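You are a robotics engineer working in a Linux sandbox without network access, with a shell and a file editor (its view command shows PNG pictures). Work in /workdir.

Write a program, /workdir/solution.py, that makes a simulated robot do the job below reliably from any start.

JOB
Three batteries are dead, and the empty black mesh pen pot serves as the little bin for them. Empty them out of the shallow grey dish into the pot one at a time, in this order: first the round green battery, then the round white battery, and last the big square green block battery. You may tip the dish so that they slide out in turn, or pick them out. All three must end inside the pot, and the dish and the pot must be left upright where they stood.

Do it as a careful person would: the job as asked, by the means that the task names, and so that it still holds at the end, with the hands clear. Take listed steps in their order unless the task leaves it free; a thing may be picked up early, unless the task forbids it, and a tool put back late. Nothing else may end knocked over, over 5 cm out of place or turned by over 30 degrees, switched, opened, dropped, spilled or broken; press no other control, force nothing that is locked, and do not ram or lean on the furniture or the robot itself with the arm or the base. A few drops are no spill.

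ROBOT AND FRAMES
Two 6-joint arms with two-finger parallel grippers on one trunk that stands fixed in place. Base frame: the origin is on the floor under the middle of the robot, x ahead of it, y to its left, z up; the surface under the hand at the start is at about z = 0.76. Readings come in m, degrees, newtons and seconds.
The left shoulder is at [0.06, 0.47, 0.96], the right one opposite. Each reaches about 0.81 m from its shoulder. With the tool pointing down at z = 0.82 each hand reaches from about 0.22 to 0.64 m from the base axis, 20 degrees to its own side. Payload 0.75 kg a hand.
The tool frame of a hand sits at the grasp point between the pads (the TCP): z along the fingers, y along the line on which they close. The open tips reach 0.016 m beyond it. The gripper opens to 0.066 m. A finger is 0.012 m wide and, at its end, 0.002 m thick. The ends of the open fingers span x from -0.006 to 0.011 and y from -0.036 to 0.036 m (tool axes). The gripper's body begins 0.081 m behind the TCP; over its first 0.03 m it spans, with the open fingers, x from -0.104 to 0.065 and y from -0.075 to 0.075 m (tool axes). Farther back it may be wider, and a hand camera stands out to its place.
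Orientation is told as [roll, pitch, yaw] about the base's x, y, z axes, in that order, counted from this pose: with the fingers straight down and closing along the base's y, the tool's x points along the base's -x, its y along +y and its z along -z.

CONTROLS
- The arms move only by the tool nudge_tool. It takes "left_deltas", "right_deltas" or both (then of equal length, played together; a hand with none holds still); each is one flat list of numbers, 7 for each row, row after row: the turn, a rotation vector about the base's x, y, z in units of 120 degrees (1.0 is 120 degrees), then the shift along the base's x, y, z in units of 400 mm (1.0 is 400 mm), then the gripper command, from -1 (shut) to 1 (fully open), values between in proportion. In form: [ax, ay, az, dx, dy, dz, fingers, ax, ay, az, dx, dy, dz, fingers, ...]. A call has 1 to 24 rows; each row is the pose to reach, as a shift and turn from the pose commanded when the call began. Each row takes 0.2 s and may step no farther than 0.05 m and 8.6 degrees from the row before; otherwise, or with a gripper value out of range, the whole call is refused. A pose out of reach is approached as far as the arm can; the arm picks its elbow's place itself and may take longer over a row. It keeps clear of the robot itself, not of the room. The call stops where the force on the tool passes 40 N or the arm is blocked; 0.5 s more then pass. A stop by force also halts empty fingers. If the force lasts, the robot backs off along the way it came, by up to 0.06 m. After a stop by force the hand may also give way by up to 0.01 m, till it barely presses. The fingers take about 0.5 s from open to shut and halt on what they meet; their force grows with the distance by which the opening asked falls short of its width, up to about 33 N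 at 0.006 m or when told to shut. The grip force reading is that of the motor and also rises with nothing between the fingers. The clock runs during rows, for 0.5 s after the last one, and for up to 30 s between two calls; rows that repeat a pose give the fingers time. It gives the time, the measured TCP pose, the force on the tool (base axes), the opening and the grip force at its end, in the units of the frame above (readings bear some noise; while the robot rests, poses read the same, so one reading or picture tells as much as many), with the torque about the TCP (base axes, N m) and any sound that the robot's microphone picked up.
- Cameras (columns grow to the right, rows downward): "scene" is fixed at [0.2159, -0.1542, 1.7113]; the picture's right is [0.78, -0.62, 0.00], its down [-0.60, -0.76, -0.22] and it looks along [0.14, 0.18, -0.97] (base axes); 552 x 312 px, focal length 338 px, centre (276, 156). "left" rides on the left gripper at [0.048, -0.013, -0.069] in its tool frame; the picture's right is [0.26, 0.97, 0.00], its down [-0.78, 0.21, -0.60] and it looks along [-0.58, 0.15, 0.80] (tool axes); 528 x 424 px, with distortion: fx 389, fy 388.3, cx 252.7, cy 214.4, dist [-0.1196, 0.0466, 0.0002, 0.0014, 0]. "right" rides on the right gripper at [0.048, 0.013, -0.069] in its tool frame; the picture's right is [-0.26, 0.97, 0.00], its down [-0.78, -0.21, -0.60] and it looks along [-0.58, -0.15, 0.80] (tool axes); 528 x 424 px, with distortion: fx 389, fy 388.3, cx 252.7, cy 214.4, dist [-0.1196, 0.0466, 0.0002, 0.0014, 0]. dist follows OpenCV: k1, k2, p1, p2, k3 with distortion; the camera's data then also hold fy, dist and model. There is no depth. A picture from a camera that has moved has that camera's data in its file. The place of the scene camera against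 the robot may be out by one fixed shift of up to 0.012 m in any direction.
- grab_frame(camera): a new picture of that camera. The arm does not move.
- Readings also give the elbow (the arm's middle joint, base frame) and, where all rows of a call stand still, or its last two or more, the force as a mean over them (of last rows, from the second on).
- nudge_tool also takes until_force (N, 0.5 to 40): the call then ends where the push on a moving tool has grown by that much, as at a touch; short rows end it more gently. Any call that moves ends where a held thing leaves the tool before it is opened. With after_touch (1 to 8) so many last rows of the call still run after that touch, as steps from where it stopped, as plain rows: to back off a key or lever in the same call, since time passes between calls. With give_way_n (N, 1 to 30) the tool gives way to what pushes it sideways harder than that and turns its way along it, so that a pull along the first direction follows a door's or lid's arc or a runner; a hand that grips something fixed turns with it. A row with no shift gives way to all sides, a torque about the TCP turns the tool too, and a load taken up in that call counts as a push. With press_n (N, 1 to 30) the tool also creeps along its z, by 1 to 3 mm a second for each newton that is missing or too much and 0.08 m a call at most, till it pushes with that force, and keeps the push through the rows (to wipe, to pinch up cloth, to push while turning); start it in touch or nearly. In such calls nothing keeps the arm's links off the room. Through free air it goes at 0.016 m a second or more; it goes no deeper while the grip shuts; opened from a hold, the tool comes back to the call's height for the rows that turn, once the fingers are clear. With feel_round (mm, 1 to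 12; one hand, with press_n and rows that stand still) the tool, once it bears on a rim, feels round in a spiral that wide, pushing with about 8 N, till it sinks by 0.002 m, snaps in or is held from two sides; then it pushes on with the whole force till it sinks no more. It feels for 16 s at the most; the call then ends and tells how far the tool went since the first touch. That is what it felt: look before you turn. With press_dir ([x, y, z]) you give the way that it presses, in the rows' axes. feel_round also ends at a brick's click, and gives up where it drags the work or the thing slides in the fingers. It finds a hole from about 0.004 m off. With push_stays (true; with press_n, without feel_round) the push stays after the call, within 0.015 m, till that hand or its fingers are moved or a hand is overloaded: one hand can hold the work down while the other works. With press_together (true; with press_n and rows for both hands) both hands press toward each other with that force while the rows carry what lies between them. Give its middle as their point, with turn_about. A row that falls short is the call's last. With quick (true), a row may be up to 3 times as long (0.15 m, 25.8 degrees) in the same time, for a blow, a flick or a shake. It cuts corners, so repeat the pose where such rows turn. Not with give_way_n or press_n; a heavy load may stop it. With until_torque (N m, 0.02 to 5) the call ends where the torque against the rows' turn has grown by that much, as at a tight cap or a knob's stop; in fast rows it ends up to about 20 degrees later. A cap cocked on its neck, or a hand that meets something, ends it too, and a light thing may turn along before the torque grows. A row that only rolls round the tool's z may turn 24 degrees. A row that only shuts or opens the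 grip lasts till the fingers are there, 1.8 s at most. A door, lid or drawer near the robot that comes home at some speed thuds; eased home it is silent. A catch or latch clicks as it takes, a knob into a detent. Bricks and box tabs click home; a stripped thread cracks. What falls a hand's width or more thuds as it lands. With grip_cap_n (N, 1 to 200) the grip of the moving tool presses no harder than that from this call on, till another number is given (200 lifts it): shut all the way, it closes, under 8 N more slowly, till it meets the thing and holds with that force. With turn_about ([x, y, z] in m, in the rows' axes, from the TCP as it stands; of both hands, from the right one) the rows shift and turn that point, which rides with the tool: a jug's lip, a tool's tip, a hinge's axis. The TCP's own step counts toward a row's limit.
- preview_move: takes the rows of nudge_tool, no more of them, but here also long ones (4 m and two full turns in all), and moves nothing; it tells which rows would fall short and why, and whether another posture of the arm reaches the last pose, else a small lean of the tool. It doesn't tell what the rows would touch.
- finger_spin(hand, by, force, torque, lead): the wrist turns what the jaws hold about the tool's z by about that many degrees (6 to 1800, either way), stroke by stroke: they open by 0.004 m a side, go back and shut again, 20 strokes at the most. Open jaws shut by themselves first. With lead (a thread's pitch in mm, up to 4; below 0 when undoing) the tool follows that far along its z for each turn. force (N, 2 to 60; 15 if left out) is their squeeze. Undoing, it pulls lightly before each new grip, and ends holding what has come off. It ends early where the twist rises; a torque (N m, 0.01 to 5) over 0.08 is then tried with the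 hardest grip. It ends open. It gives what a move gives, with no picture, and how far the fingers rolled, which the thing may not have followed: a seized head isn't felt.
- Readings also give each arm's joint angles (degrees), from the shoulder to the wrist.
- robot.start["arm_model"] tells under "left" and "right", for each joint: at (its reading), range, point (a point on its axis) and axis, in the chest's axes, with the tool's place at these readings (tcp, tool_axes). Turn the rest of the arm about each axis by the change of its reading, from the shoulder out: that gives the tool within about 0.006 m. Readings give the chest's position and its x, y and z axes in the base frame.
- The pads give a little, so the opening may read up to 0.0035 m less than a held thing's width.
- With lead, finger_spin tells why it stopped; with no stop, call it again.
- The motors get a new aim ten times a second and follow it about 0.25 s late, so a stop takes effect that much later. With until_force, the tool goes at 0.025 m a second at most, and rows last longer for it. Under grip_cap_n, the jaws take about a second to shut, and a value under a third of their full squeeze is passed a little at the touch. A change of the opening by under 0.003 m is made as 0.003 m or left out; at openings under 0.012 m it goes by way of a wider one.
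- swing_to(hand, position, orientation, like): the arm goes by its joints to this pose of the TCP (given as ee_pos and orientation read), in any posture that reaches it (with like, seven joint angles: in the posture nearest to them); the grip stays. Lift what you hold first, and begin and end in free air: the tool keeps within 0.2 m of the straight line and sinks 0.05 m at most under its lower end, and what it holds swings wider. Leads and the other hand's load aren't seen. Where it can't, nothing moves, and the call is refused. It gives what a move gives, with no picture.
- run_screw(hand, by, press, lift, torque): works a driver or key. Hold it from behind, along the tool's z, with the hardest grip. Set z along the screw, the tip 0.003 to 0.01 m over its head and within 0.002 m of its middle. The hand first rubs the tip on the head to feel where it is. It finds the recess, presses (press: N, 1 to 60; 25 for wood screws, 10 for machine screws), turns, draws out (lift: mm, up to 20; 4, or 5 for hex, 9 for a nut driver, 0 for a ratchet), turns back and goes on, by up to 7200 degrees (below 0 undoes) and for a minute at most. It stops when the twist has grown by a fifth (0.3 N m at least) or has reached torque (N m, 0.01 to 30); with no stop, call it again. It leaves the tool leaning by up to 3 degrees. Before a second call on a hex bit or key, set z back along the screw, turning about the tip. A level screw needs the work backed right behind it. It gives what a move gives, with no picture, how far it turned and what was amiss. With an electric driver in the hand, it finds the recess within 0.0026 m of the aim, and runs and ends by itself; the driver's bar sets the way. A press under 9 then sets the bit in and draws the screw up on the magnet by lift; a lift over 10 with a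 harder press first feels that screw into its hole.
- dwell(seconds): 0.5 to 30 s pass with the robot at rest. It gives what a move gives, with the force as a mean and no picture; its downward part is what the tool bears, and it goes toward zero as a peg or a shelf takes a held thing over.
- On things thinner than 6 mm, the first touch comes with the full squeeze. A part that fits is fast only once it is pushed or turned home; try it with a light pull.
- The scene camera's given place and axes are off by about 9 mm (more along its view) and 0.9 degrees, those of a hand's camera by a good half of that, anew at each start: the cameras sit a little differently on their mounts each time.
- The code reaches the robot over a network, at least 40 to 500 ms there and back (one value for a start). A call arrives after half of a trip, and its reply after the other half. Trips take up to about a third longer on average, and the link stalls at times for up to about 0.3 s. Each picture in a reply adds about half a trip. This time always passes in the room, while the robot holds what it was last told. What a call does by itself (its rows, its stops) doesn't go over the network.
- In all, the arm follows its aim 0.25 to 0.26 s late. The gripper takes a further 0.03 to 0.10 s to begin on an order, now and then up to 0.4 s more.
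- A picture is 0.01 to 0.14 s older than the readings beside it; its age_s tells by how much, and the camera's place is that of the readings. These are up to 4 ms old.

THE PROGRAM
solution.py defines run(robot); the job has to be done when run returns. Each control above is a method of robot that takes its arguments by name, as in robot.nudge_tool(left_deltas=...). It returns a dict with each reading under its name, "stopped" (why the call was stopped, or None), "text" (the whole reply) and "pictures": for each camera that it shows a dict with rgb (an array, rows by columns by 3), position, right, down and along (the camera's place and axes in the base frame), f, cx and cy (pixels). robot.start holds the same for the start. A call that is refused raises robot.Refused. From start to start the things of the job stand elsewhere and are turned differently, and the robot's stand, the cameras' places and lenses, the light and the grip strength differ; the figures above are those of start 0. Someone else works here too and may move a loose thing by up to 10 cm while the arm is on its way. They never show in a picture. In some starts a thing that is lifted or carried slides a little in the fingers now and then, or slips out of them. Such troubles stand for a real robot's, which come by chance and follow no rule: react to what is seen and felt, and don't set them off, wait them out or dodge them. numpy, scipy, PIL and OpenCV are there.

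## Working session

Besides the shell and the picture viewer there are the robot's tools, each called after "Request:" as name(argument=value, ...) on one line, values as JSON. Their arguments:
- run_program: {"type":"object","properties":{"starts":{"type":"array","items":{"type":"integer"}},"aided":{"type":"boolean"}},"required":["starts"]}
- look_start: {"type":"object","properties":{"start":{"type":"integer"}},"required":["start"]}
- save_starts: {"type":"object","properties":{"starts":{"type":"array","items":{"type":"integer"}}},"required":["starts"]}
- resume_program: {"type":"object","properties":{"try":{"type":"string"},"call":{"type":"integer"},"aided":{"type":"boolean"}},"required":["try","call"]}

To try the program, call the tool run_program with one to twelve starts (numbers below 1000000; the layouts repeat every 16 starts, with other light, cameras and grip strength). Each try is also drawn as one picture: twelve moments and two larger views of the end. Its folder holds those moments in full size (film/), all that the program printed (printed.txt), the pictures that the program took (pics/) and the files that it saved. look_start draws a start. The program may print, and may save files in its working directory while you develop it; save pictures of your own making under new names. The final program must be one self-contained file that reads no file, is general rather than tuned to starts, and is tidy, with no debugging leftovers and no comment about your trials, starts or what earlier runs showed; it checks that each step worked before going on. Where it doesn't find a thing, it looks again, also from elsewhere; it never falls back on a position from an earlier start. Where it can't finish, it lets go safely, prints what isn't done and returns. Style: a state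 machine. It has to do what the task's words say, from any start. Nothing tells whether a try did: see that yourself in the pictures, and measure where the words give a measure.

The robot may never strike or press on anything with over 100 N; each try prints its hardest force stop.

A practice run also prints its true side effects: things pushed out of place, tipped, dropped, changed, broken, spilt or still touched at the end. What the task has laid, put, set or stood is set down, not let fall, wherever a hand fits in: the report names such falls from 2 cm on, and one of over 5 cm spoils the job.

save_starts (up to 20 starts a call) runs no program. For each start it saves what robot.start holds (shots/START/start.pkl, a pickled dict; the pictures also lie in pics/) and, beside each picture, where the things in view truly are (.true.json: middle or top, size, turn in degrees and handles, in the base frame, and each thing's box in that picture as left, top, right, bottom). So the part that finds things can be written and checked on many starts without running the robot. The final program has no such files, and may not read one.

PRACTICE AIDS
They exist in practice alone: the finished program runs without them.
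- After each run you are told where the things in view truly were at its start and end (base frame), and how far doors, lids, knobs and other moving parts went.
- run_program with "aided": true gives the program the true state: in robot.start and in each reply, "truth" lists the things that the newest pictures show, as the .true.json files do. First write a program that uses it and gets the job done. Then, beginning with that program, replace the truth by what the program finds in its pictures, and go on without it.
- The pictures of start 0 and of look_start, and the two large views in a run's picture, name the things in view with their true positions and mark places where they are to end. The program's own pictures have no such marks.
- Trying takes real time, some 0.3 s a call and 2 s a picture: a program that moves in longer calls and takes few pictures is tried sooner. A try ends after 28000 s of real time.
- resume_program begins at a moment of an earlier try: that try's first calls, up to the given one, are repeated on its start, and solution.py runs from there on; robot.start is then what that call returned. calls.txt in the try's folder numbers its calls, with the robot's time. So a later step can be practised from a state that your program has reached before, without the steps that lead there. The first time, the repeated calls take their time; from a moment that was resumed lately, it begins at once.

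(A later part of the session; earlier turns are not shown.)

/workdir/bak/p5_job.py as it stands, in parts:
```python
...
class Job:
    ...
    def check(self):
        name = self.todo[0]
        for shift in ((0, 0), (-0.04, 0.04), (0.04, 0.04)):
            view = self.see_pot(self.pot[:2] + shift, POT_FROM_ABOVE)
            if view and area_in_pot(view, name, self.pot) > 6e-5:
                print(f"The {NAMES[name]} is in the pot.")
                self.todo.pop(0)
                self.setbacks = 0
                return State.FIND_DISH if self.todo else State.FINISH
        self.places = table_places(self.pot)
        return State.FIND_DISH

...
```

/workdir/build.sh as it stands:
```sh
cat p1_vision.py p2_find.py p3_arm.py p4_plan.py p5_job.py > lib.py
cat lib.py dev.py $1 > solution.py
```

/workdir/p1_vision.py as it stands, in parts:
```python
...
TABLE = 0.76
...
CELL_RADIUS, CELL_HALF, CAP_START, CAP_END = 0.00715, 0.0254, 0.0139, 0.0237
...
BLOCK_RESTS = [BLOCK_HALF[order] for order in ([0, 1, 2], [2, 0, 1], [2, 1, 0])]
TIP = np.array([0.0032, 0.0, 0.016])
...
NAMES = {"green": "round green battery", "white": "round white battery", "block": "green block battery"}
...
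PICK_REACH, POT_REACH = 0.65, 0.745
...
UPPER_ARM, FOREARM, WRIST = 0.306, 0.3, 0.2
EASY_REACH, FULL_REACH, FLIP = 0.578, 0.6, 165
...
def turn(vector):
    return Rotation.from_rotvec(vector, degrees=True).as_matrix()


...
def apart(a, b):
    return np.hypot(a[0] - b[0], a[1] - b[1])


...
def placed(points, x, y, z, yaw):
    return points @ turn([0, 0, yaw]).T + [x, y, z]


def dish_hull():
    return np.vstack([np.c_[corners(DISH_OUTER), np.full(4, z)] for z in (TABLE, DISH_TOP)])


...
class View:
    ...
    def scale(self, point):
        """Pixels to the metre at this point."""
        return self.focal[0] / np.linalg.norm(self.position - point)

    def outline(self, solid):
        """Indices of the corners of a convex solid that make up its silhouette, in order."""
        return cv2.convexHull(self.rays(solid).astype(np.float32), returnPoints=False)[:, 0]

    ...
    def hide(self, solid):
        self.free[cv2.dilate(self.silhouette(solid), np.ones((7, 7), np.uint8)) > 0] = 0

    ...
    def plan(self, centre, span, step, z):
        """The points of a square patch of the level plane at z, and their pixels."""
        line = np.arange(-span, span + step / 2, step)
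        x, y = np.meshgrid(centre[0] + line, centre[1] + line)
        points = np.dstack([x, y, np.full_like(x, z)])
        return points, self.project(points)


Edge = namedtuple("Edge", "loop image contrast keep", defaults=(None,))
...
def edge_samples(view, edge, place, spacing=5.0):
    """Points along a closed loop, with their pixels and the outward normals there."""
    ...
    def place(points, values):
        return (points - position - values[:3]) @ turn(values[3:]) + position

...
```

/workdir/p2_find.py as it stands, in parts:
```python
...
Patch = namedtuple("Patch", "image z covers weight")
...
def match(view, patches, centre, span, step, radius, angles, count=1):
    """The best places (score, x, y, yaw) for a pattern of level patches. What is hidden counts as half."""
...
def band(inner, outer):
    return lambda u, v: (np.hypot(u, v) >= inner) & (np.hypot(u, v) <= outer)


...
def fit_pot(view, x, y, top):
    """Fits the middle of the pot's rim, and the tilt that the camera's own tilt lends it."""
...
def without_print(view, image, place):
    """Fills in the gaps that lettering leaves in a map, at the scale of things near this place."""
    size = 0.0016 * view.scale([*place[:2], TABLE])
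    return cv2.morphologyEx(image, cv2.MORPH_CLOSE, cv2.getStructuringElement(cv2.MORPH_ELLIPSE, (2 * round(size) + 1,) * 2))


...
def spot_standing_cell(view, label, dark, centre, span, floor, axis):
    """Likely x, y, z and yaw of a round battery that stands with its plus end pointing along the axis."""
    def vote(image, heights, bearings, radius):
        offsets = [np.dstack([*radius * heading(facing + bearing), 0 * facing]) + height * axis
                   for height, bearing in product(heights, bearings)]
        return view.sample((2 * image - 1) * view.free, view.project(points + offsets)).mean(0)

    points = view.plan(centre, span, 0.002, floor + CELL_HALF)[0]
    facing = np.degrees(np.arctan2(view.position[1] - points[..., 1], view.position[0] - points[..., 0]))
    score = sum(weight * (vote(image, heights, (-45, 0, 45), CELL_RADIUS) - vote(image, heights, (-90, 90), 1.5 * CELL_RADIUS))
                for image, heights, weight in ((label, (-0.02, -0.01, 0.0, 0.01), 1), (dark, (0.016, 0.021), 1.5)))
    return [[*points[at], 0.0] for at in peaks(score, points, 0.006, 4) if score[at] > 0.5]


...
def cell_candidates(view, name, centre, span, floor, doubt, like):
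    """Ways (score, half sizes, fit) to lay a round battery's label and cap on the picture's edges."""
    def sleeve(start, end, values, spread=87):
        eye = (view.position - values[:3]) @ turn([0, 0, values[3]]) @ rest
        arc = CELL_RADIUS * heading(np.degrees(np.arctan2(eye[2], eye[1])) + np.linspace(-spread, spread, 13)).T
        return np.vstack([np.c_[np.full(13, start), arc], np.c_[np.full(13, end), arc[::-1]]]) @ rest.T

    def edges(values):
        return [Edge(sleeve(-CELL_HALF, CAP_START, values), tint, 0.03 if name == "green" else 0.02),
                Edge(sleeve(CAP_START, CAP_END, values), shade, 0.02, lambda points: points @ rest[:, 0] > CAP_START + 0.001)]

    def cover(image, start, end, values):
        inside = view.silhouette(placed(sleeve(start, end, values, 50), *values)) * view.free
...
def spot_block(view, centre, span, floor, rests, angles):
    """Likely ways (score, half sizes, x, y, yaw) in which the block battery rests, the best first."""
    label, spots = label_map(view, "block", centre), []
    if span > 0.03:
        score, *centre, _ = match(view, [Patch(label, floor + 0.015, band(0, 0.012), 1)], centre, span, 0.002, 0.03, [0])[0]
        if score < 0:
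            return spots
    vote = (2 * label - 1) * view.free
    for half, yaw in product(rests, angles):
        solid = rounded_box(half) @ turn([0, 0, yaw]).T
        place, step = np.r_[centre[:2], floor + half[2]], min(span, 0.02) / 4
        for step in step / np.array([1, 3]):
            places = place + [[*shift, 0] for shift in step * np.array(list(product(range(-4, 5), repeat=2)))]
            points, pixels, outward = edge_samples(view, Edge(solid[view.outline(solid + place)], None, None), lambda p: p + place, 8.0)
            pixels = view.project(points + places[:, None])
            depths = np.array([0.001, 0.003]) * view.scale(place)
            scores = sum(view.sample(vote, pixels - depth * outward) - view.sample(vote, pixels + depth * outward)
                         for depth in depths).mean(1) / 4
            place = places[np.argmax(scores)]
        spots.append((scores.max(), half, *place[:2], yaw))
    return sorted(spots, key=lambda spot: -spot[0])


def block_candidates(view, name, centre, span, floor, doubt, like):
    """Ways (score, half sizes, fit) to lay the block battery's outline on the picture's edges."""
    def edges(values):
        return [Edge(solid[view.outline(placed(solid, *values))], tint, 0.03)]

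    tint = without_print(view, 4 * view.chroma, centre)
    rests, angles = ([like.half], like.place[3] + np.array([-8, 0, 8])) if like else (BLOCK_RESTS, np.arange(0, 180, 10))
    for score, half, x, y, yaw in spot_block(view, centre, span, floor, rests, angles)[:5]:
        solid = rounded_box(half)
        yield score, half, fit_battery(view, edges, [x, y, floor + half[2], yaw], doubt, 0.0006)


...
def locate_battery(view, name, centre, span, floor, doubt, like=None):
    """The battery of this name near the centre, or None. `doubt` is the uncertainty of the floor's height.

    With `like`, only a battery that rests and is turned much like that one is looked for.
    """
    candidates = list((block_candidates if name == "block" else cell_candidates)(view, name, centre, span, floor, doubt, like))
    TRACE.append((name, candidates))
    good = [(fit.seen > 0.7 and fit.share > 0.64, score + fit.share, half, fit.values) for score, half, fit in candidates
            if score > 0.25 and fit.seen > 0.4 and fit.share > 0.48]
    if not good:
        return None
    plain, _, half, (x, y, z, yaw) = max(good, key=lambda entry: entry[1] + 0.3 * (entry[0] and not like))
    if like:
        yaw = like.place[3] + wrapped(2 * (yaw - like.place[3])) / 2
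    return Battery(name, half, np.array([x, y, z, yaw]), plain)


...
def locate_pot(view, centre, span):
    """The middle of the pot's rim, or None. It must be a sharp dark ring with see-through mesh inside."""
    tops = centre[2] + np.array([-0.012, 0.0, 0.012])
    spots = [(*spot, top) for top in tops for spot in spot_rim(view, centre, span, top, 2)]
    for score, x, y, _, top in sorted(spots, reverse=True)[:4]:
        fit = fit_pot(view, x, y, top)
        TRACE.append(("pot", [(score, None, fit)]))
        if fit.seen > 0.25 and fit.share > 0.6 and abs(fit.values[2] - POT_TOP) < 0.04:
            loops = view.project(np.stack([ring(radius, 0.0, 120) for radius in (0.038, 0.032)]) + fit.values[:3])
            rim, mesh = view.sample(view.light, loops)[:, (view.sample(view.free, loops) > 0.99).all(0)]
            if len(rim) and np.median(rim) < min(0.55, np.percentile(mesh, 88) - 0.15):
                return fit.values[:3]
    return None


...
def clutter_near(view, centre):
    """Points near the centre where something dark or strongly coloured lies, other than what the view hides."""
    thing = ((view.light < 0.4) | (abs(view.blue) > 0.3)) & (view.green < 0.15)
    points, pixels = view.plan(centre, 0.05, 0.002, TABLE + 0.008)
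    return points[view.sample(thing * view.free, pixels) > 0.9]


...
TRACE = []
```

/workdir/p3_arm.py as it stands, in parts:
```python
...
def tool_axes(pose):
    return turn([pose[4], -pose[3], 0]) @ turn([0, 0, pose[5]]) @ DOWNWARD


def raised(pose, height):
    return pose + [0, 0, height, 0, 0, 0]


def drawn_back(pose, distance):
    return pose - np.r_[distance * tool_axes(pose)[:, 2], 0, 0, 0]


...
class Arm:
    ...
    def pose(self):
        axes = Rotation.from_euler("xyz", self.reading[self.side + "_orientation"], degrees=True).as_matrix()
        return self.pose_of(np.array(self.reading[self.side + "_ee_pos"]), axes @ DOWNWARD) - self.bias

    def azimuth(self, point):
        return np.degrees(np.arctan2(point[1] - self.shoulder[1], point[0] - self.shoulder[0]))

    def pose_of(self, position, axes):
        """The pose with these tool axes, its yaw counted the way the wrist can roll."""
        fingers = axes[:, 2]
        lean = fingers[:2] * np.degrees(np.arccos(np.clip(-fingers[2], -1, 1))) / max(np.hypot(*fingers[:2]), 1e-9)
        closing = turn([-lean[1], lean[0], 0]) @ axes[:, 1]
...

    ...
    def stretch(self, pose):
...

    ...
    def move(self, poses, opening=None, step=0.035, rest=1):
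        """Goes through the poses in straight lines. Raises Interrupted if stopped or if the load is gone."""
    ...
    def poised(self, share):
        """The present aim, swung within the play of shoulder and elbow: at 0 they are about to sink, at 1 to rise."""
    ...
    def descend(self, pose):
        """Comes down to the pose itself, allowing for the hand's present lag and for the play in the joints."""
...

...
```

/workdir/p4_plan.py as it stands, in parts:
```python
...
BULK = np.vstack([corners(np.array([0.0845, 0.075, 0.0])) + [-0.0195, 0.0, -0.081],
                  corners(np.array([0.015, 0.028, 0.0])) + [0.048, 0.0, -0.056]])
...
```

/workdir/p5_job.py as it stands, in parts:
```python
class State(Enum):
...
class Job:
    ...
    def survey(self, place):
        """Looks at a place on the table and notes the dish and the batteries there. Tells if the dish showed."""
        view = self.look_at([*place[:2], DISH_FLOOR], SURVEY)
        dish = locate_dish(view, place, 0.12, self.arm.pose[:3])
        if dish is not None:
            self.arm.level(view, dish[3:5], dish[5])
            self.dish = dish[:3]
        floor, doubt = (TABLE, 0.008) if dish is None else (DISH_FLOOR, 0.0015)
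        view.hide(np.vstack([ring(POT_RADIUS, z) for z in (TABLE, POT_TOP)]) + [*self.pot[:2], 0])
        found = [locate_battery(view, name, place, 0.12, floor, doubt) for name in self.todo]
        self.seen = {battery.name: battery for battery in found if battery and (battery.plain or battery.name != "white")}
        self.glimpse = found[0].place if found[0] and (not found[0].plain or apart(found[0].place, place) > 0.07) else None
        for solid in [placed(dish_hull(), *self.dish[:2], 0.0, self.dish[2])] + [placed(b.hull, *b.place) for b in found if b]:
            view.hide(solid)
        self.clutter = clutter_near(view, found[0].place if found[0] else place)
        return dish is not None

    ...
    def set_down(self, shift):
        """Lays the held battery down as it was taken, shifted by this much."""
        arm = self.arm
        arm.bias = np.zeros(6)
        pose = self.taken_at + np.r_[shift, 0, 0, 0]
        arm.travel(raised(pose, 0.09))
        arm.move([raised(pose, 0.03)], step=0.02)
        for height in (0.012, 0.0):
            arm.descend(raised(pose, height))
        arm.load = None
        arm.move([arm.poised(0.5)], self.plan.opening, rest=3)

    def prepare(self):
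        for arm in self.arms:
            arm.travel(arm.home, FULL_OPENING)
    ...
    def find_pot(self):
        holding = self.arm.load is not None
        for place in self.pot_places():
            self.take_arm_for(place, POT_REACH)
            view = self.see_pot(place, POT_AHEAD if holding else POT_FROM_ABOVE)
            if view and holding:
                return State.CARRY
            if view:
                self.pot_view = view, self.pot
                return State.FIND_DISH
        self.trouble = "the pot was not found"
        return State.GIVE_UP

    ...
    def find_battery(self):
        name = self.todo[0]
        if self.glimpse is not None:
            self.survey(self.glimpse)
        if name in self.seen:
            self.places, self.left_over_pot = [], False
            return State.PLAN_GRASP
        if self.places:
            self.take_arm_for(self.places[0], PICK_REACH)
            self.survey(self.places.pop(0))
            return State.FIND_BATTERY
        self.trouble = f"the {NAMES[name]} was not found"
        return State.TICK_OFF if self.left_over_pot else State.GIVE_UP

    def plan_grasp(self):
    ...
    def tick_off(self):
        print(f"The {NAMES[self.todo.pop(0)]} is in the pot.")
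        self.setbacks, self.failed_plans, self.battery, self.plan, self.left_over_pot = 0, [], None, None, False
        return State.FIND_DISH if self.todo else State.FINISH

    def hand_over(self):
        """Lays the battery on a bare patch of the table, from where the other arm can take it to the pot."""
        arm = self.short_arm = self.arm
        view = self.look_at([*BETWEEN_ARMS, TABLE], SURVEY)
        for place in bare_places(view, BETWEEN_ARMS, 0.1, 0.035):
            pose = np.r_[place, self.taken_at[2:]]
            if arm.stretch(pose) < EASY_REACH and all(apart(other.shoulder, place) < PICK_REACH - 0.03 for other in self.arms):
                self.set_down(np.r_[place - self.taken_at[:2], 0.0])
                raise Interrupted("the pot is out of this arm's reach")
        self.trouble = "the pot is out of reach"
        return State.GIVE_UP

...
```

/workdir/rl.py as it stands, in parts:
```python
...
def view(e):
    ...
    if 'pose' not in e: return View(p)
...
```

```bash
cd /workdir; cat p3_arm.py p4_plan.py; cat dev.py
```

```text
class Interrupted(Exception):
    """A step did not go as planned."""


def tool_axes(pose):
    return turn([pose[4], -pose[3], 0]) @ turn([0, 0, pose[5]]) @ DOWNWARD


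def raised(pose, height):
    return pose + [0, 0, height, 0, 0, 0]


def drawn_back(pose, distance):
    return pose - np.r_[distance * tool_axes(pose)[:, 2], 0, 0, 0]


def backed_off(pose, distance):
    """The pose moved upwards, but not along the line on which the fingers close."""
    closing = tool_axes(pose)[:, 1]
    way = UP - closing[2] * closing
    return pose + np.r_[distance * way / np.linalg.norm(way), 0, 0, 0]


class Arm:
    """One arm and its camera. A pose is x, y, z, the fingers' lean towards x and towards y, and the yaw."""

    def __init__(self, robot, side):
        self.robot, self.side, self.reading = robot, side, robot.start
        self.shoulder = np.add(robot.start["chest position"], robot.start["arm_model"][side]["point"][1])
        self.home = np.r_[self.shoulder + [0.18, -0.12 * self.shoulder[1], 0.12], 0, 0, 0]
        self.bias = np.zeros(6)  # the pose as read, less the pose as the camera sees it
        self.aim, self.opening = self.pose, FULL_OPENING
        self.play = PLAY / 2  # how far the aims of shoulder and elbow must sink before these joints follow
        self.load = None  # corners of the held battery in the tool frame
        picture, axes = robot.start["pictures"][side], tool_axes(self.aim)
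        self.mount = self.camera = ((picture["position"] - self.aim[:3]) @ axes, axes.T @ View(picture).axes)
        self.camera_quality = 0.0
        self.calibrate(picture)

    @property
    def width(self):
        return self.reading[self.side + "_width"]

    @property
    def bears_down(self):
        return self.reading[self.side + "_wrist_force"][2] > BEARING_FORCE

    @property
    def pose(self):
        axes = Rotation.from_euler("xyz", self.reading[self.side + "_orientation"], degrees=True).as_matrix()
        return self.pose_of(np.array(self.reading[self.side + "_ee_pos"]), axes @ DOWNWARD) - self.bias

    def azimuth(self, point):
        return np.degrees(np.arctan2(point[1] - self.shoulder[1], point[0] - self.shoulder[0]))

    def pose_of(self, position, axes):
        """The pose with these tool axes, its yaw counted the way the wrist can roll."""
        fingers = axes[:, 2]
        lean = fingers[:2] * np.degrees(np.arccos(np.clip(-fingers[2], -1, 1))) / max(np.hypot(*fingers[:2]), 1e-9)
        closing = turn([-lean[1], lean[0], 0]) @ axes[:, 1]
        azimuth = self.azimuth(position - WRIST * fingers)
        return np.r_[position, lean, azimuth + wrapped(np.degrees(np.arctan2(-closing[0], closing[1])) - azimuth)]

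    def wrist(self, pose):
        return drawn_back(pose, WRIST)[:3] - self.shoulder

    def stretch(self, pose):
        return np.linalg.norm(self.wrist(pose))

    def joints(self, pose):
        """By how many degrees the shoulder and the elbow are raised at this pose."""
        stretch = self.stretch(pose)
        ratios = (stretch ** 2 + np.array([1, -1]) * (UPPER_ARM ** 2 - FOREARM ** 2)) / (2 * stretch * np.array([UPPER_ARM, FOREARM]))
        bends = np.arccos(np.minimum(ratios, 1))
        return np.degrees([np.arcsin(self.wrist(pose)[2] / stretch) + bends[0], -bends.sum()])

    def within_reach(self, pose):
        wrist = self.wrist(pose)
        most = np.sqrt(max(FULL_REACH ** 2 - wrist[2] ** 2, 0.0))
        return pose - np.r_[wrist[:2] * max(1 - most / np.hypot(*wrist[:2]), 0.0), 0, 0, 0, 0]

    def leaning_out(self, point, lean, flipped):
        """A pose at the point with the fingers leaning away from the shoulder; flipped, the camera is on top."""
        azimuth = self.azimuth(point)
        roll = np.copysign(FLIP, self.aim[5] - self.azimuth(self.aim))
        return np.r_[point, lean * heading(azimuth), azimuth + roll if flipped else 0.0]

    def facing(self, point, sight):
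        """The pose, leaning no more than reach demands, that has the point where the sight wants it."""
        for lean in range(sight.least_lean, sight.most_lean + 1):
            pose = self.leaning_out(point, lean, sight.flipped)
            pose[:3] -= tool_axes(pose) @ sight.point
            if self.stretch(pose) < EASY_REACH:
                break
        return raised(pose, max(LOWEST_LOOK - pose[2], 0.0))

    def move(self, poses, opening=None, step=0.035, rest=1):
        """Goes through the poses in straight lines. Raises Interrupted if stopped or if the load is gone."""
        self.opening = self.opening if opening is None else opening
        path = [self.aim]
        for pose in poses:
            goal = self.within_reach(pose + self.bias)
            gap = goal - path[-1]
            count = int(max(np.linalg.norm(gap[:3]) / step, np.linalg.norm(gap[3:]) / 8)) + 1
            path.extend(np.linspace(path[-1], goal, count + 1)[1:])
        path = [self.within_reach(pose) for pose in path[1:] + path[-1:] * rest]
        for rise in np.diff([self.joints(pose) for pose in [self.aim] + path], axis=0):
            self.play = np.clip(self.play + rise, 0, PLAY)
        for first in range(0, len(path), 24):
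            rows = []
            for pose in path[first:first + 24]:
                spin = Rotation.from_matrix(tool_axes(pose) @ tool_axes(self.aim).T).as_rotvec(degrees=True)
                rows += [*spin / 120, *(pose - self.aim)[:3] / 0.4, 2 * self.opening / FULL_OPENING - 1]
            self.reading = self.robot.nudge_tool(**{self.side + "_deltas": [float(value) for value in rows]})
            cut_short = self.reading["stopped"] or "out of reach" in self.reading["text"]
            self.aim = self.pose + self.bias if cut_short else pose
            if self.load is not None and self.width < CELL_RADIUS:
                self.load = None
                raise Interrupted("the battery slipped out of the fingers")
            if self.reading["stopped"]:
                raise Interrupted(self.reading["stopped"])
            if cut_short:
                return

    def poised(self, share):
        """The present aim, swung within the play of shoulder and elbow: at 0 they are about to sink, at 1 to rise."""
        axis = np.r_[heading(self.azimuth(drawn_back(self.aim, WRIST)) - 90), 0]
        elbow = self.shoulder + UPPER_ARM * turn((self.joints(self.aim)[0] - 90) * axis) @ UP
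        position, axes = self.aim[:3], tool_axes(self.aim)
        for pivot, angle in zip((elbow, self.shoulder), (share * PLAY - self.play)[::-1]):
            position, axes = turn(angle * axis) @ (position - pivot) + pivot, turn(angle * axis) @ axes
        return self.pose_of(position, axes) - self.bias

    def descend(self, pose):
        """Comes down to the pose itself, allowing for the hand's present lag and for the play in the joints."""
        start = self.poised(self.joints(pose + self.bias) > self.joints(self.pose + self.bias))
        self.move([start, start + pose - self.pose], step=0.015)

    def way_up(self):
        """Poses that draw the fingers out from between things and up into free air."""
        if self.pose[2] > LOWEST_LOOK - 0.015:
            return []
        out = backed_off(self.poised(1), 0.05)
        return [self.poised(1), out, raised(out, max(CLEAR_HEIGHT - out[2], 0.0))]

    def travel(self, pose, opening=None):
        """Goes to the pose by way of free air; the fingers change their opening only up there."""
        way = self.way_up()
        if way and opening is not None:
            self.move(way, rest=0)
            way = []
        far = apart(pose, self.aim) > 0.06
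        self.move(way + [raised(pose, max(CLEAR_HEIGHT - pose[2], 0.0))] * int(far) + [pose], opening)

    def calibrate(self, picture):
        if self.camera_quality < 0.8 and self.width > FULL_OPENING - 0.002:
            position, axes, fit = calibrate_camera(picture, *self.mount, self.width)
            if fit.seen * fit.share > max(self.camera_quality, 0.4):
                self.camera, self.camera_quality = (position, axes), fit.seen * fit.share

    def look(self):
        picture = self.robot.grab_frame(camera=self.side)["pictures"][self.side]
        self.calibrate(picture)
        position, axes = self.pose[:3], tool_axes(self.pose)
        solids = finger_solids(self.width) + ([] if self.load is None else [self.load])
        return View(picture, position + axes @ self.camera[0], axes @ self.camera[1],
                    [solid @ axes.T + position for solid in solids])

    def level(self, view, tilt, height):
        """Corrects the view and the arm's readings for a table that was seen tilted and too high."""
        pose = self.pose
        view.level(pose[:3], tilt, height)
        self.bias = self.bias + pose - self.pose_of(pose[:3] - height * UP, turn([*tilt, 0]).T @ tool_axes(pose))


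Grasp = namedtuple("Grasp", "cost position axes width opening depth")
BULK = np.vstack([corners(np.array([0.0845, 0.075, 0.0])) + [-0.0195, 0.0, -0.081],
                  corners(np.array([0.015, 0.028, 0.0])) + [0.048, 0.0, -0.056]])


def hand_clearance(points, opening):
    """How far points in the tool frame are from the fingers (with the gap between them), camera and body."""
    x, y, back = points[..., 0], abs(points[..., 1]), TIP[2] - points[..., 2]
    flare = np.maximum(back, 0)
    fingers = [0.96 * np.maximum(x - 0.0081 - 0.218 * flare, -0.0017 - 0.326 * flare - x),
               0.93 * (y - opening / 2 - 0.0021 - 0.389 * flare), -back]
    camera = [abs(x - 0.045) - 0.023, y - 0.03, 0.068 - back]
    body = [abs(x + 0.0195) - 0.09, y - 0.08, 0.09 - back]
    gaps = np.array([fingers, camera, body])
    return np.min(np.linalg.norm(np.maximum(gaps, 0), axis=1) + np.minimum(gaps.max(1), 0), axis=0)


def along_edges(loop, spacing=0.004):
    return np.vstack([np.linspace(a, b, int(np.linalg.norm(b - a) / spacing) + 1, endpoint=False)
                      for a, b in zip(loop, np.roll(loop, -1, 0))])


def obstacles(dish, pot, batteries, clutter):
    """Balls (x, y, z, radius) that cover what the hand must not touch."""
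    wall = np.c_[corners((DISH_INNER + DISH_OUTER) / 2)[[0, 1, 3, 2]], np.full(4, DISH_TOP - 0.001)]
    parts = [(placed(along_edges(wall), *dish[:2], 0.0, dish[2]), 0.0013), (clutter, 0.0005)]
    parts += [(ring(POT_RADIUS, z, 32) + [*pot[:2], 0], 0.008) for z in np.linspace(TABLE + 0.015, POT_TOP, 5)]
    for battery in batteries:
        if not battery.rolls:
            top = corners(battery.half)[[1, 3, 7, 5]]
            parts += [(placed(along_edges(top) * [1, 1, level], *battery.place), 0.0005) for level in (0.0, 1.0)]
        else:
            parts.append((placed(np.outer(np.linspace(-0.02, 0.02, 9), [1, 0, 0]), *battery.place), CELL_RADIUS))
    return np.vstack([np.c_[points, np.full(len(points), radius)] for points, radius in parts])


def grasp_pose(arm, grasp, battery):
    return arm.pose_of(placed(grasp.position, *battery.place), turn([0, 0, battery.place[3]]) @ grasp.axes)


def best_grasp(arm, battery, balls, failed):
    """The grasp, in the battery's own frame, with the least risk of touching anything or of a poor hold."""
    balls = balls[np.linalg.norm(balls[:, :3] - battery.place[:3], axis=1) < 0.2]
    points, shoulder = ((part - battery.place[:3]) @ turn([0, 0, battery.place[3]]) for part in (balls[:, :3], arm.shoulder))
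    stances = []
    for yaw, pitch, roll in product((0, 90, 180, 270), range(-49, 50, 7), range(-20, 21, 5)):
        ends = yaw % 180 == 90 and battery.half[0] > 0.02
        askew = roll != 0 and (ends or not battery.rolls)
        swing = abs(wrapped(yaw + battery.place[3] - arm.aim[5]))
        cost = 0.1 * (pitch / 35) ** 2 + 0.1 * (roll / 20) ** 2 + 0.05 * swing / 180
        stances.append((cost + 0.3 * ends + 0.6 * (abs(pitch) > 35) + askew * (0.6 + abs(roll) / 20), yaw, pitch, roll, askew))
    best = None
    for base, yaw, pitch, roll, askew in sorted(stances):
        if best and base > best.cost:
            break
        length, width = battery.half[[1, 0]] if yaw % 180 else battery.half[:2]
        across = abs(heading(roll)) @ [width, battery.half[2]] if askew else width
        rolled = turn([0, 0, yaw]) @ turn([roll, 0, 0])
        axes = rolled @ turn([0, pitch, 0]) @ DOWNWARD
        pose = arm.pose_of(battery.place[:3] - axes @ TIP, turn([0, 0, battery.place[3]]) @ axes)
        if (max(arm.stretch(pose) - 0.03, arm.stretch(drawn_back(pose, 0.07))) > EASY_REACH
                or abs(pose[5] - arm.azimuth(pose)) > 150 or (BULK @ tool_axes(pose)[2]).min() + pose[2] < TABLE + 0.025):
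            continue
        sight = -axes[2] @ arm.camera[1][:, 2]
        base += 0.2 * ramp(arm.stretch(pose), 0.53, EASY_REACH) + 0.15 * ramp(sight, 0.6, 0.3)
        base += 0.15 * sum(abs(axes - old.axes).max() < 0.2 for old in failed)
        for slack, side, slide in product((0.0025, 0.004, 0.007, 0.011), (0, -0.7, 0.7, -1.5, 1.5), (0, -0.25, 0.25, -0.5, 0.5, -0.7, 0.7)):
            opening = min(2 * (across + slack), FULL_OPENING)
            tips = np.vstack([finger_section(finger, opening, 0.0) for finger in (-1, 1)]) - TIP
            middle = rolled @ [slide * length, side * min(slack, 0.004), 0]
            room = (middle + tips @ axes.T)[:, 2].min() + battery.half[2] - (0.0026 if battery.rolls else 0.004)
            sink = min(room / rolled[2, 2], 0.025 - battery.half[2])
            bite = sink + 0.005 * abs(np.sin(np.radians(pitch))) if battery.rolls else 0.01
            cost = (base + 0.2 * slide ** 2 + (abs(slide) > 0.5) + np.exp(0.3 - bite / 0.001)
                    + 0.6 * np.exp(max(abs(side) * min(slack, 0.004) + across - opening / 2, -0.02) / 0.0018))
            if best and cost > best.cost:
                continue
            position = middle - sink * rolled[:, 2] - axes @ TIP
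            clearance = np.min(hand_clearance((points - position) @ axes, opening) - balls[:, 3], initial=0.1)
            stretch = np.linalg.norm(shoulder - position + WRIST * axes[:, 2])
            cost += np.exp(-clearance / 0.002) + np.expm1(max(stretch - EASY_REACH, 0) / 0.0055)
            if not best or cost < best.cost:
                best = Grasp(cost, position, axes, 2 * width, opening, battery.half[2] + sink)
    return best if best and best.cost < 20 else None


def release_pose(arm, pot, opening):
    """The lowest pose with the held battery in the pot's mouth and the opened fingers clear of the rim, or None."""
    rim = ring(POT_RADIUS - 0.002, 0.0, 72) + pot
    for lean in range(25, 58, 2):
        upright = arm.leaning_out(pot, lean, True)
        axes = tool_axes(upright)
        load = arm.load @ axes.T
        for height, short in product(np.arange(-0.03, 0.026, 0.002), (0.0, 0.004)):
            shift = np.r_[-short * heading(arm.azimuth(pot)), height] - load.mean(0)
            pose = upright + np.r_[shift, 0, 0, 0]
            if (arm.stretch(raised(pose, 0.03)) < FULL_REACH - 0.01
                    and hand_clearance((rim - pose[:3]) @ axes, opening).min() > 0.011):
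                return pose
    return None


# ---- development wrapper -------------------------------------------------
import pickle
LOG = []
_run = run


def _wrap(cls, name, after):
    inner = getattr(cls, name)

    def outer(self, *args, **kwargs):
        result, error = None, None
        try:
            result = inner(self, *args, **kwargs)
            return result
        except Exception as caught:
            error = repr(caught)
            raise
        finally:
            after(self, args, result, error)
    setattr(cls, name, outer)


class Spy:
    def __init__(self, robot):
        self.robot, self.start, self.Refused, self.count = robot, robot.start, robot.Refused, 0
        self.truth = robot.start.get("truth")

    def nudge_tool(self, **kwargs):
        self.count += 1
        return self.robot.nudge_tool(**kwargs)

    def grab_frame(self, camera):
        self.count += 1
        reply = self.robot.grab_frame(camera=camera)
        picture = dict(reply["pictures"][camera])
        picture["rgb"] = cv2.imencode(".png", picture["rgb"])[1]
        LOG.append(("picture", dict(camera=camera, picture=picture, truth=reply.get("truth"), call=self.count, trace=len(TRACE))))
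        return reply


def _looked(arm, args, view, error):
    LOG[-1][1].update(pose=arm.pose, bias=arm.bias.copy(), width=arm.width, load=arm.load, cam=arm.camera, quality=arm.camera_quality)


def _moved(arm, args, result, error):
    reading = {k: v for k, v in arm.reading.items() if k not in ("pictures", "truth", "arm_model")}
    LOG.append(("move", dict(side=arm.side, goal=args[0][-1], aim=arm.aim - arm.bias, pose=arm.pose, width=arm.width, reading=reading, error=error, call=arm.robot.count)))


def _descended(arm, args, result, error):
    LOG[-1][1].update(wanted=args[0])


def _state(name):
    def after(job, args, result, error):
        LOG.append(("state", dict(name=name, next=result and result.name, error=error, todo=list(job.todo), dish=job.dish, pot=job.pot, call=job.robot.count,
                                  battery=job.battery and tuple(job.battery), plan=job.plan and tuple(job.plan), seen={k: tuple(v) for k, v in job.seen.items()}, side=job.arm.side)))
    return after


_wrap(Arm, "look", _looked)
_wrap(Arm, "move", _moved)
_wrap(Arm, "descend", _descended)
for _s in State:
    if _s is not State.END:
        _wrap(Job, _s.name.lower(), _state(_s.name))


def run(robot):
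    try:
        _run(Spy(robot))
    finally:
        trace = [(n, t if np.isscalar(t) else [(s, h, tuple(f)) for s, h, f in t]) for n, t in TRACE]
        pickle.dump(dict(log=LOG, trace=trace, truth=robot.start.get("truth")), open("log.pkl", "wb"))
```

```bash
cd /workdir; mkdir -p bak3; cp p[1-5]_*.py bak3/
python3 - <<'E'
import re
p=open('p5_job.py').read()

old='''        self.trouble = f"the {NAMES[name]} was not found"
        return State.TICK_OFF if self.left_over_pot else State.GIVE_UP
'''
new='''        if self.left_over_pot:
            print(f"The {NAMES[name]} left the fingers over the pot and is not on the table, but does not show in the pot.")
            return State.TICK_OFF
        self.trouble = f"the {NAMES[name]} was not found"
        return State.GIVE_UP
'''
assert old in p; p=p.replace(old,new)

old='''                self.pot_view = view, self.pot
                return State.TICK_OFF
'''
new='''                print(f"The {NAMES[name]} is in the pot.")
                self.pot_view = view, self.pot
                return State.TICK_OFF
'''
assert old in p; p=p.replace(old,new)

old='''        print(f"The {NAMES[self.todo.pop(0)]} is in the pot.")
'''
new='''        del self.todo[0]
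'''
assert old in p; p=p.replace(old,new)

old='''        for height in (0.012, 0.0):
            arm.descend(raised(pose, height))
        arm.load = None
        arm.move([arm.poised(0.5)], self.plan.opening, rest=3)
'''
new='''        try:
            for height in (0.012, 0.0):
                arm.descend(raised(pose, height))
        finally:
            arm.load = None
            arm.move([arm.poised(0.5)], self.plan.opening, rest=3)
'''
assert old in p; p=p.replace(old,new)
open('p5_job.py','w').write(p)
E
cat p1_vision.py p2_find.py p3_arm.py p4_plan.py p5_job.py | grep -v TRACE > /tmp/clean.py
awk 'length>120{print FILENAME": "FNR": "length}' p[1-5]_*.py; python3 -m pyflakes /tmp/clean.py 2>&1 | head
python3 - <<'E'
import ast,re
s=open('/tmp/clean.py').read()
t=ast.parse(s)
names=set()
for n in ast.walk(t):
    if isinstance(n,(ast.FunctionDef,ast.ClassDef)): names.add(n.name)
for n in t.body:
    if isinstance(n,ast.Assign):
        for x in ast.walk(n.targets[0]):
            if isinstance(x,ast.Name): names.add(x.id)
for n in sorted(names):
    c=len(re.findall(r'\b'+n+r'\b',s))
    if c<2: print('unused',n)
# unused locals / args
for f in ast.walk(t):
    if isinstance(f,ast.FunctionDef):
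        st={x.id for x in ast.walk(f) if isinstance(x,ast.Name) and isinstance(x.ctx,ast.Store)}|{a.arg for a in f.args.args}
        ld={x.id for x in ast.walk(f) if isinstance(x,ast.Name) and isinstance(x.ctx,ast.Load)}
        u=st-ld-{'_','self'}
        if u: print(f.name,u)
E
```

```text
p2_find.py: 113: 125
p2_find.py: 150: 127
p2_find.py: 169: 126
p2_find.py: 200: 124
p2_find.py: 209: 136
p2_find.py: 225: 121
p2_find.py: 250: 127
p2_find.py: 252: 121
p3_arm.py: 75: 134
p4_plan.py: 46: 125
p4_plan.py: 53: 127
p4_plan.py: 64: 122
p4_plan.py: 69: 140
p5_job.py: 101: 122
p5_job.py: 102: 123
p5_job.py: 103: 127
p5_job.py: 182: 124
p5_job.py: 279: 127
python3.13: No module named pyflakes
unused approach
unused carry
unused check
unused find_battery
unused find_dish
unused find_pot
unused finish
unused give_up
unused hand_over
unused plan_grasp
unused prepare
unused recover
unused release
unused tick_off
block_candidates {'name'}
locate_pot {'score'}
```

```bash
cd /workdir; python3 - <<'E'
def sub(fn, pairs):
    p=open(fn).read()
    for old,new in pairs:
        assert p.count(old)==1,(fn,old,p.count(old))
        p=p.replace(old,new)
    open(fn,'w').write(p)

sub('p2_find.py',[
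('''    size = 0.0016 * view.scale([*place[:2], TABLE])
    return cv2.morphologyEx(image, cv2.MORPH_CLOSE, cv2.getStructuringElement(cv2.MORPH_ELLIPSE, (2 * round(size) + 1,) * 2))
''','''    size = 2 * round(0.0016 * view.scale([*place[:2], TABLE])) + 1
    return cv2.morphologyEx(image, cv2.MORPH_CLOSE, cv2.getStructuringElement(cv2.MORPH_ELLIPSE, (size, size)))
'''),
('''    score = sum(weight * (vote(image, heights, (-45, 0, 45), CELL_RADIUS) - vote(image, heights, (-90, 90), 1.5 * CELL_RADIUS))
                for image, heights, weight in ((label, (-0.02, -0.01, 0.0, 0.01), 1), (dark, (0.016, 0.021), 1.5)))
''','''    score = 0
    for image, heights, weight in ((label, (-0.02, -0.01, 0.0, 0.01), 1), (dark, (0.016, 0.021), 1.5)):
        on, beside = vote(image, heights, (-45, 0, 45), CELL_RADIUS), vote(image, heights, (-90, 90), 1.5 * CELL_RADIUS)
        score += weight * (on - beside)
'''),
('''        return [Edge(sleeve(-CELL_HALF, CAP_START, values), tint, 0.03 if name == "green" else 0.02),
                Edge(sleeve(CAP_START, CAP_END, values), shade, 0.02, lambda points: points @ rest[:, 0] > CAP_START + 0.001)]
''','''        return [Edge(sleeve(-CELL_HALF, CAP_START, values), tint, 0.03 if name == "green" else 0.02),
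                Edge(sleeve(CAP_START, CAP_END, values), shade, 0.02,
                     lambda points: points @ rest[:, 0] > CAP_START + 0.001)]
'''),
('''        score, *centre, _ = match(view, [Patch(label, floor + 0.015, band(0, 0.012), 1)], centre, span, 0.002, 0.03, [0])[0]
''','''        blob = Patch(label, floor + 0.015, band(0, 0.012), 1)
        score, *centre, _ = match(view, [blob], centre, span, 0.002, 0.03, [0])[0]
'''),
('''            points, pixels, outward = edge_samples(view, Edge(solid[view.outline(solid + place)], None, None), lambda p: p + place, 8.0)
''','''            border = Edge(solid[view.outline(solid + place)], None, None)
            points, _, outward = edge_samples(view, border, lambda points: points + place, 8.0)
'''),
('''    rests, angles = ([like.half], like.place[3] + np.array([-8, 0, 8])) if like else (BLOCK_RESTS, np.arange(0, 180, 10))
''','''    rests = [like.half] if like else BLOCK_RESTS
    angles = like.place[3] + np.array([-8, 0, 8]) if like else np.arange(0, 180, 10)
'''),
('''def block_candidates(view, name, centre, span, floor, doubt, like):''','''def block_candidates(view, centre, span, floor, doubt, like):'''),
('''    candidates = list((block_candidates if name == "block" else cell_candidates)(view, name, centre, span, floor, doubt, like))
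    TRACE.append((name, candidates))
    good = [(fit.seen > 0.7 and fit.share > 0.64, score + fit.share, half, fit.values) for score, half, fit in candidates
            if score > 0.25 and fit.seen > 0.4 and fit.share > 0.48]
''','''    search = centre, span, floor, doubt, like
    candidates = list(block_candidates(view, *search) if name == "block" else cell_candidates(view, name, *search))
    TRACE.append((name, candidates))
    good = [(fit.seen > 0.7 and fit.share > 0.64, score + fit.share, half, fit.values)
            for score, half, fit in candidates if score > 0.25 and fit.seen > 0.4 and fit.share > 0.48]
'''),
('''    for score, x, y, _, top in sorted(spots, reverse=True)[:4]:
        fit = fit_pot(view, x, y, top)
        TRACE.append(("pot", [(score, None, fit)]))
''','''    for _, x, y, _, top in sorted(spots, reverse=True)[:4]:
        fit = fit_pot(view, x, y, top)
        TRACE.append(("pot", [(0.0, None, fit)]))
'''),
])

sub('p3_arm.py',[
('''        stretch = self.stretch(pose)
        ratios = (stretch ** 2 + np.array([1, -1]) * (UPPER_ARM ** 2 - FOREARM ** 2)) / (2 * stretch * np.array([UPPER_ARM, FOREARM]))
        bends = np.arccos(np.minimum(ratios, 1))
''','''        stretch, links = self.stretch(pose), np.array([UPPER_ARM, FOREARM])
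        bends = np.arccos(np.minimum((stretch ** 2 + links ** 2 - links[::-1] ** 2) / (2 * stretch * links), 1))
'''),
])

sub('p4_plan.py',[
('''    points, shoulder = ((part - battery.place[:3]) @ turn([0, 0, battery.place[3]]) for part in (balls[:, :3], arm.shoulder))
''','''    own_axes = turn([0, 0, battery.place[3]])
    points, shoulder = ((part - battery.place[:3]) @ own_axes for part in (balls[:, :3], arm.shoulder))
'''),
('''        stances.append((cost + 0.3 * ends + 0.6 * (abs(pitch) > 35) + askew * (0.6 + abs(roll) / 20), yaw, pitch, roll, askew))
''','''        cost += 0.3 * ends + 0.6 * (abs(pitch) > 35) + askew * (0.6 + abs(roll) / 20)
        stances.append((cost, yaw, pitch, roll, askew))
'''),
('''        pose = arm.pose_of(battery.place[:3] - axes @ TIP, turn([0, 0, battery.place[3]]) @ axes)
        if (max(arm.stretch(pose) - 0.03, arm.stretch(drawn_back(pose, 0.07))) > EASY_REACH
                or abs(pose[5] - arm.azimuth(pose)) > 150 or (BULK @ tool_axes(pose)[2]).min() + pose[2] < TABLE + 0.025):
            continue
''','''        pose = arm.pose_of(battery.place[:3] - axes @ TIP, own_axes @ axes)
        if (max(arm.stretch(pose) - 0.03, arm.stretch(drawn_back(pose, 0.07))) > EASY_REACH
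                or abs(pose[5] - arm.azimuth(pose)) > 150
                or (BULK @ tool_axes(pose)[2]).min() + pose[2] < TABLE + 0.025):
            continue
'''),
('''        for slack, side, slide in product((0.0025, 0.004, 0.007, 0.011), (0, -0.7, 0.7, -1.5, 1.5), (0, -0.25, 0.25, -0.5, 0.5, -0.7, 0.7)):
''','''        for slack, side, slide in product((0.0025, 0.004, 0.007, 0.011), (0, -0.7, 0.7, -1.5, 1.5),
                                          (0, -0.25, 0.25, -0.5, 0.5, -0.7, 0.7)):
'''),
])

sub('p5_job.py',[
('''        self.seen = {battery.name: battery for battery in found if battery and (battery.plain or battery.name != "white")}
        self.glimpse = found[0].place if found[0] and (not found[0].plain or apart(found[0].place, place) > 0.07) else None
        for solid in [placed(dish_hull(), *self.dish[:2], 0.0, self.dish[2])] + [placed(b.hull, *b.place) for b in found if b]:
            view.hide(solid)
        self.clutter = clutter_near(view, found[0].place if found[0] else place)
''','''        present, found = found[0], list(filter(None, found))
        self.seen = {battery.name: battery for battery in found if battery.plain or battery.name != "white"}
        unsure = present and (not present.plain or apart(present.place, place) > 0.07)
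        self.glimpse = present.place if unsure else None
        view.hide(placed(dish_hull(), *self.dish[:2], 0.0, self.dish[2]))
        for battery in found:
            view.hide(placed(battery.hull, *battery.place))
        self.clutter = clutter_near(view, present.place if present else place)
'''),
('''            print(f"The {NAMES[name]} left the fingers over the pot and is not on the table, but does not show in the pot.")
''','''            print(f"The {NAMES[name]} does not show in the pot, but was let go over it and is not on the table.")
'''),
('''            if arm.stretch(pose) < EASY_REACH and all(apart(other.shoulder, place) < PICK_REACH - 0.03 for other in self.arms):
''','''            farthest = max(apart(each.shoulder, place) for each in self.arms)
            if arm.stretch(pose) < EASY_REACH and farthest < PICK_REACH - 0.03:
'''),
])
E
awk 'length>120{print FILENAME": "FNR": "length}' p[1-5]_*.py
sed -n 165,171p p2_find.py >/dev/null
cat > clean.sh <<'E'
cat p1_vision.py p2_find.py p3_arm.py p4_plan.py p5_job.py | grep -v TRACE > solution.py
E
sh clean.sh; python3 -c "import ast;ast.parse(open('solution.py').read())"; wc -l solution.py; grep -n -i "trace\|pickle\|open(" solution.py
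```

```text
1156 solution.py
```

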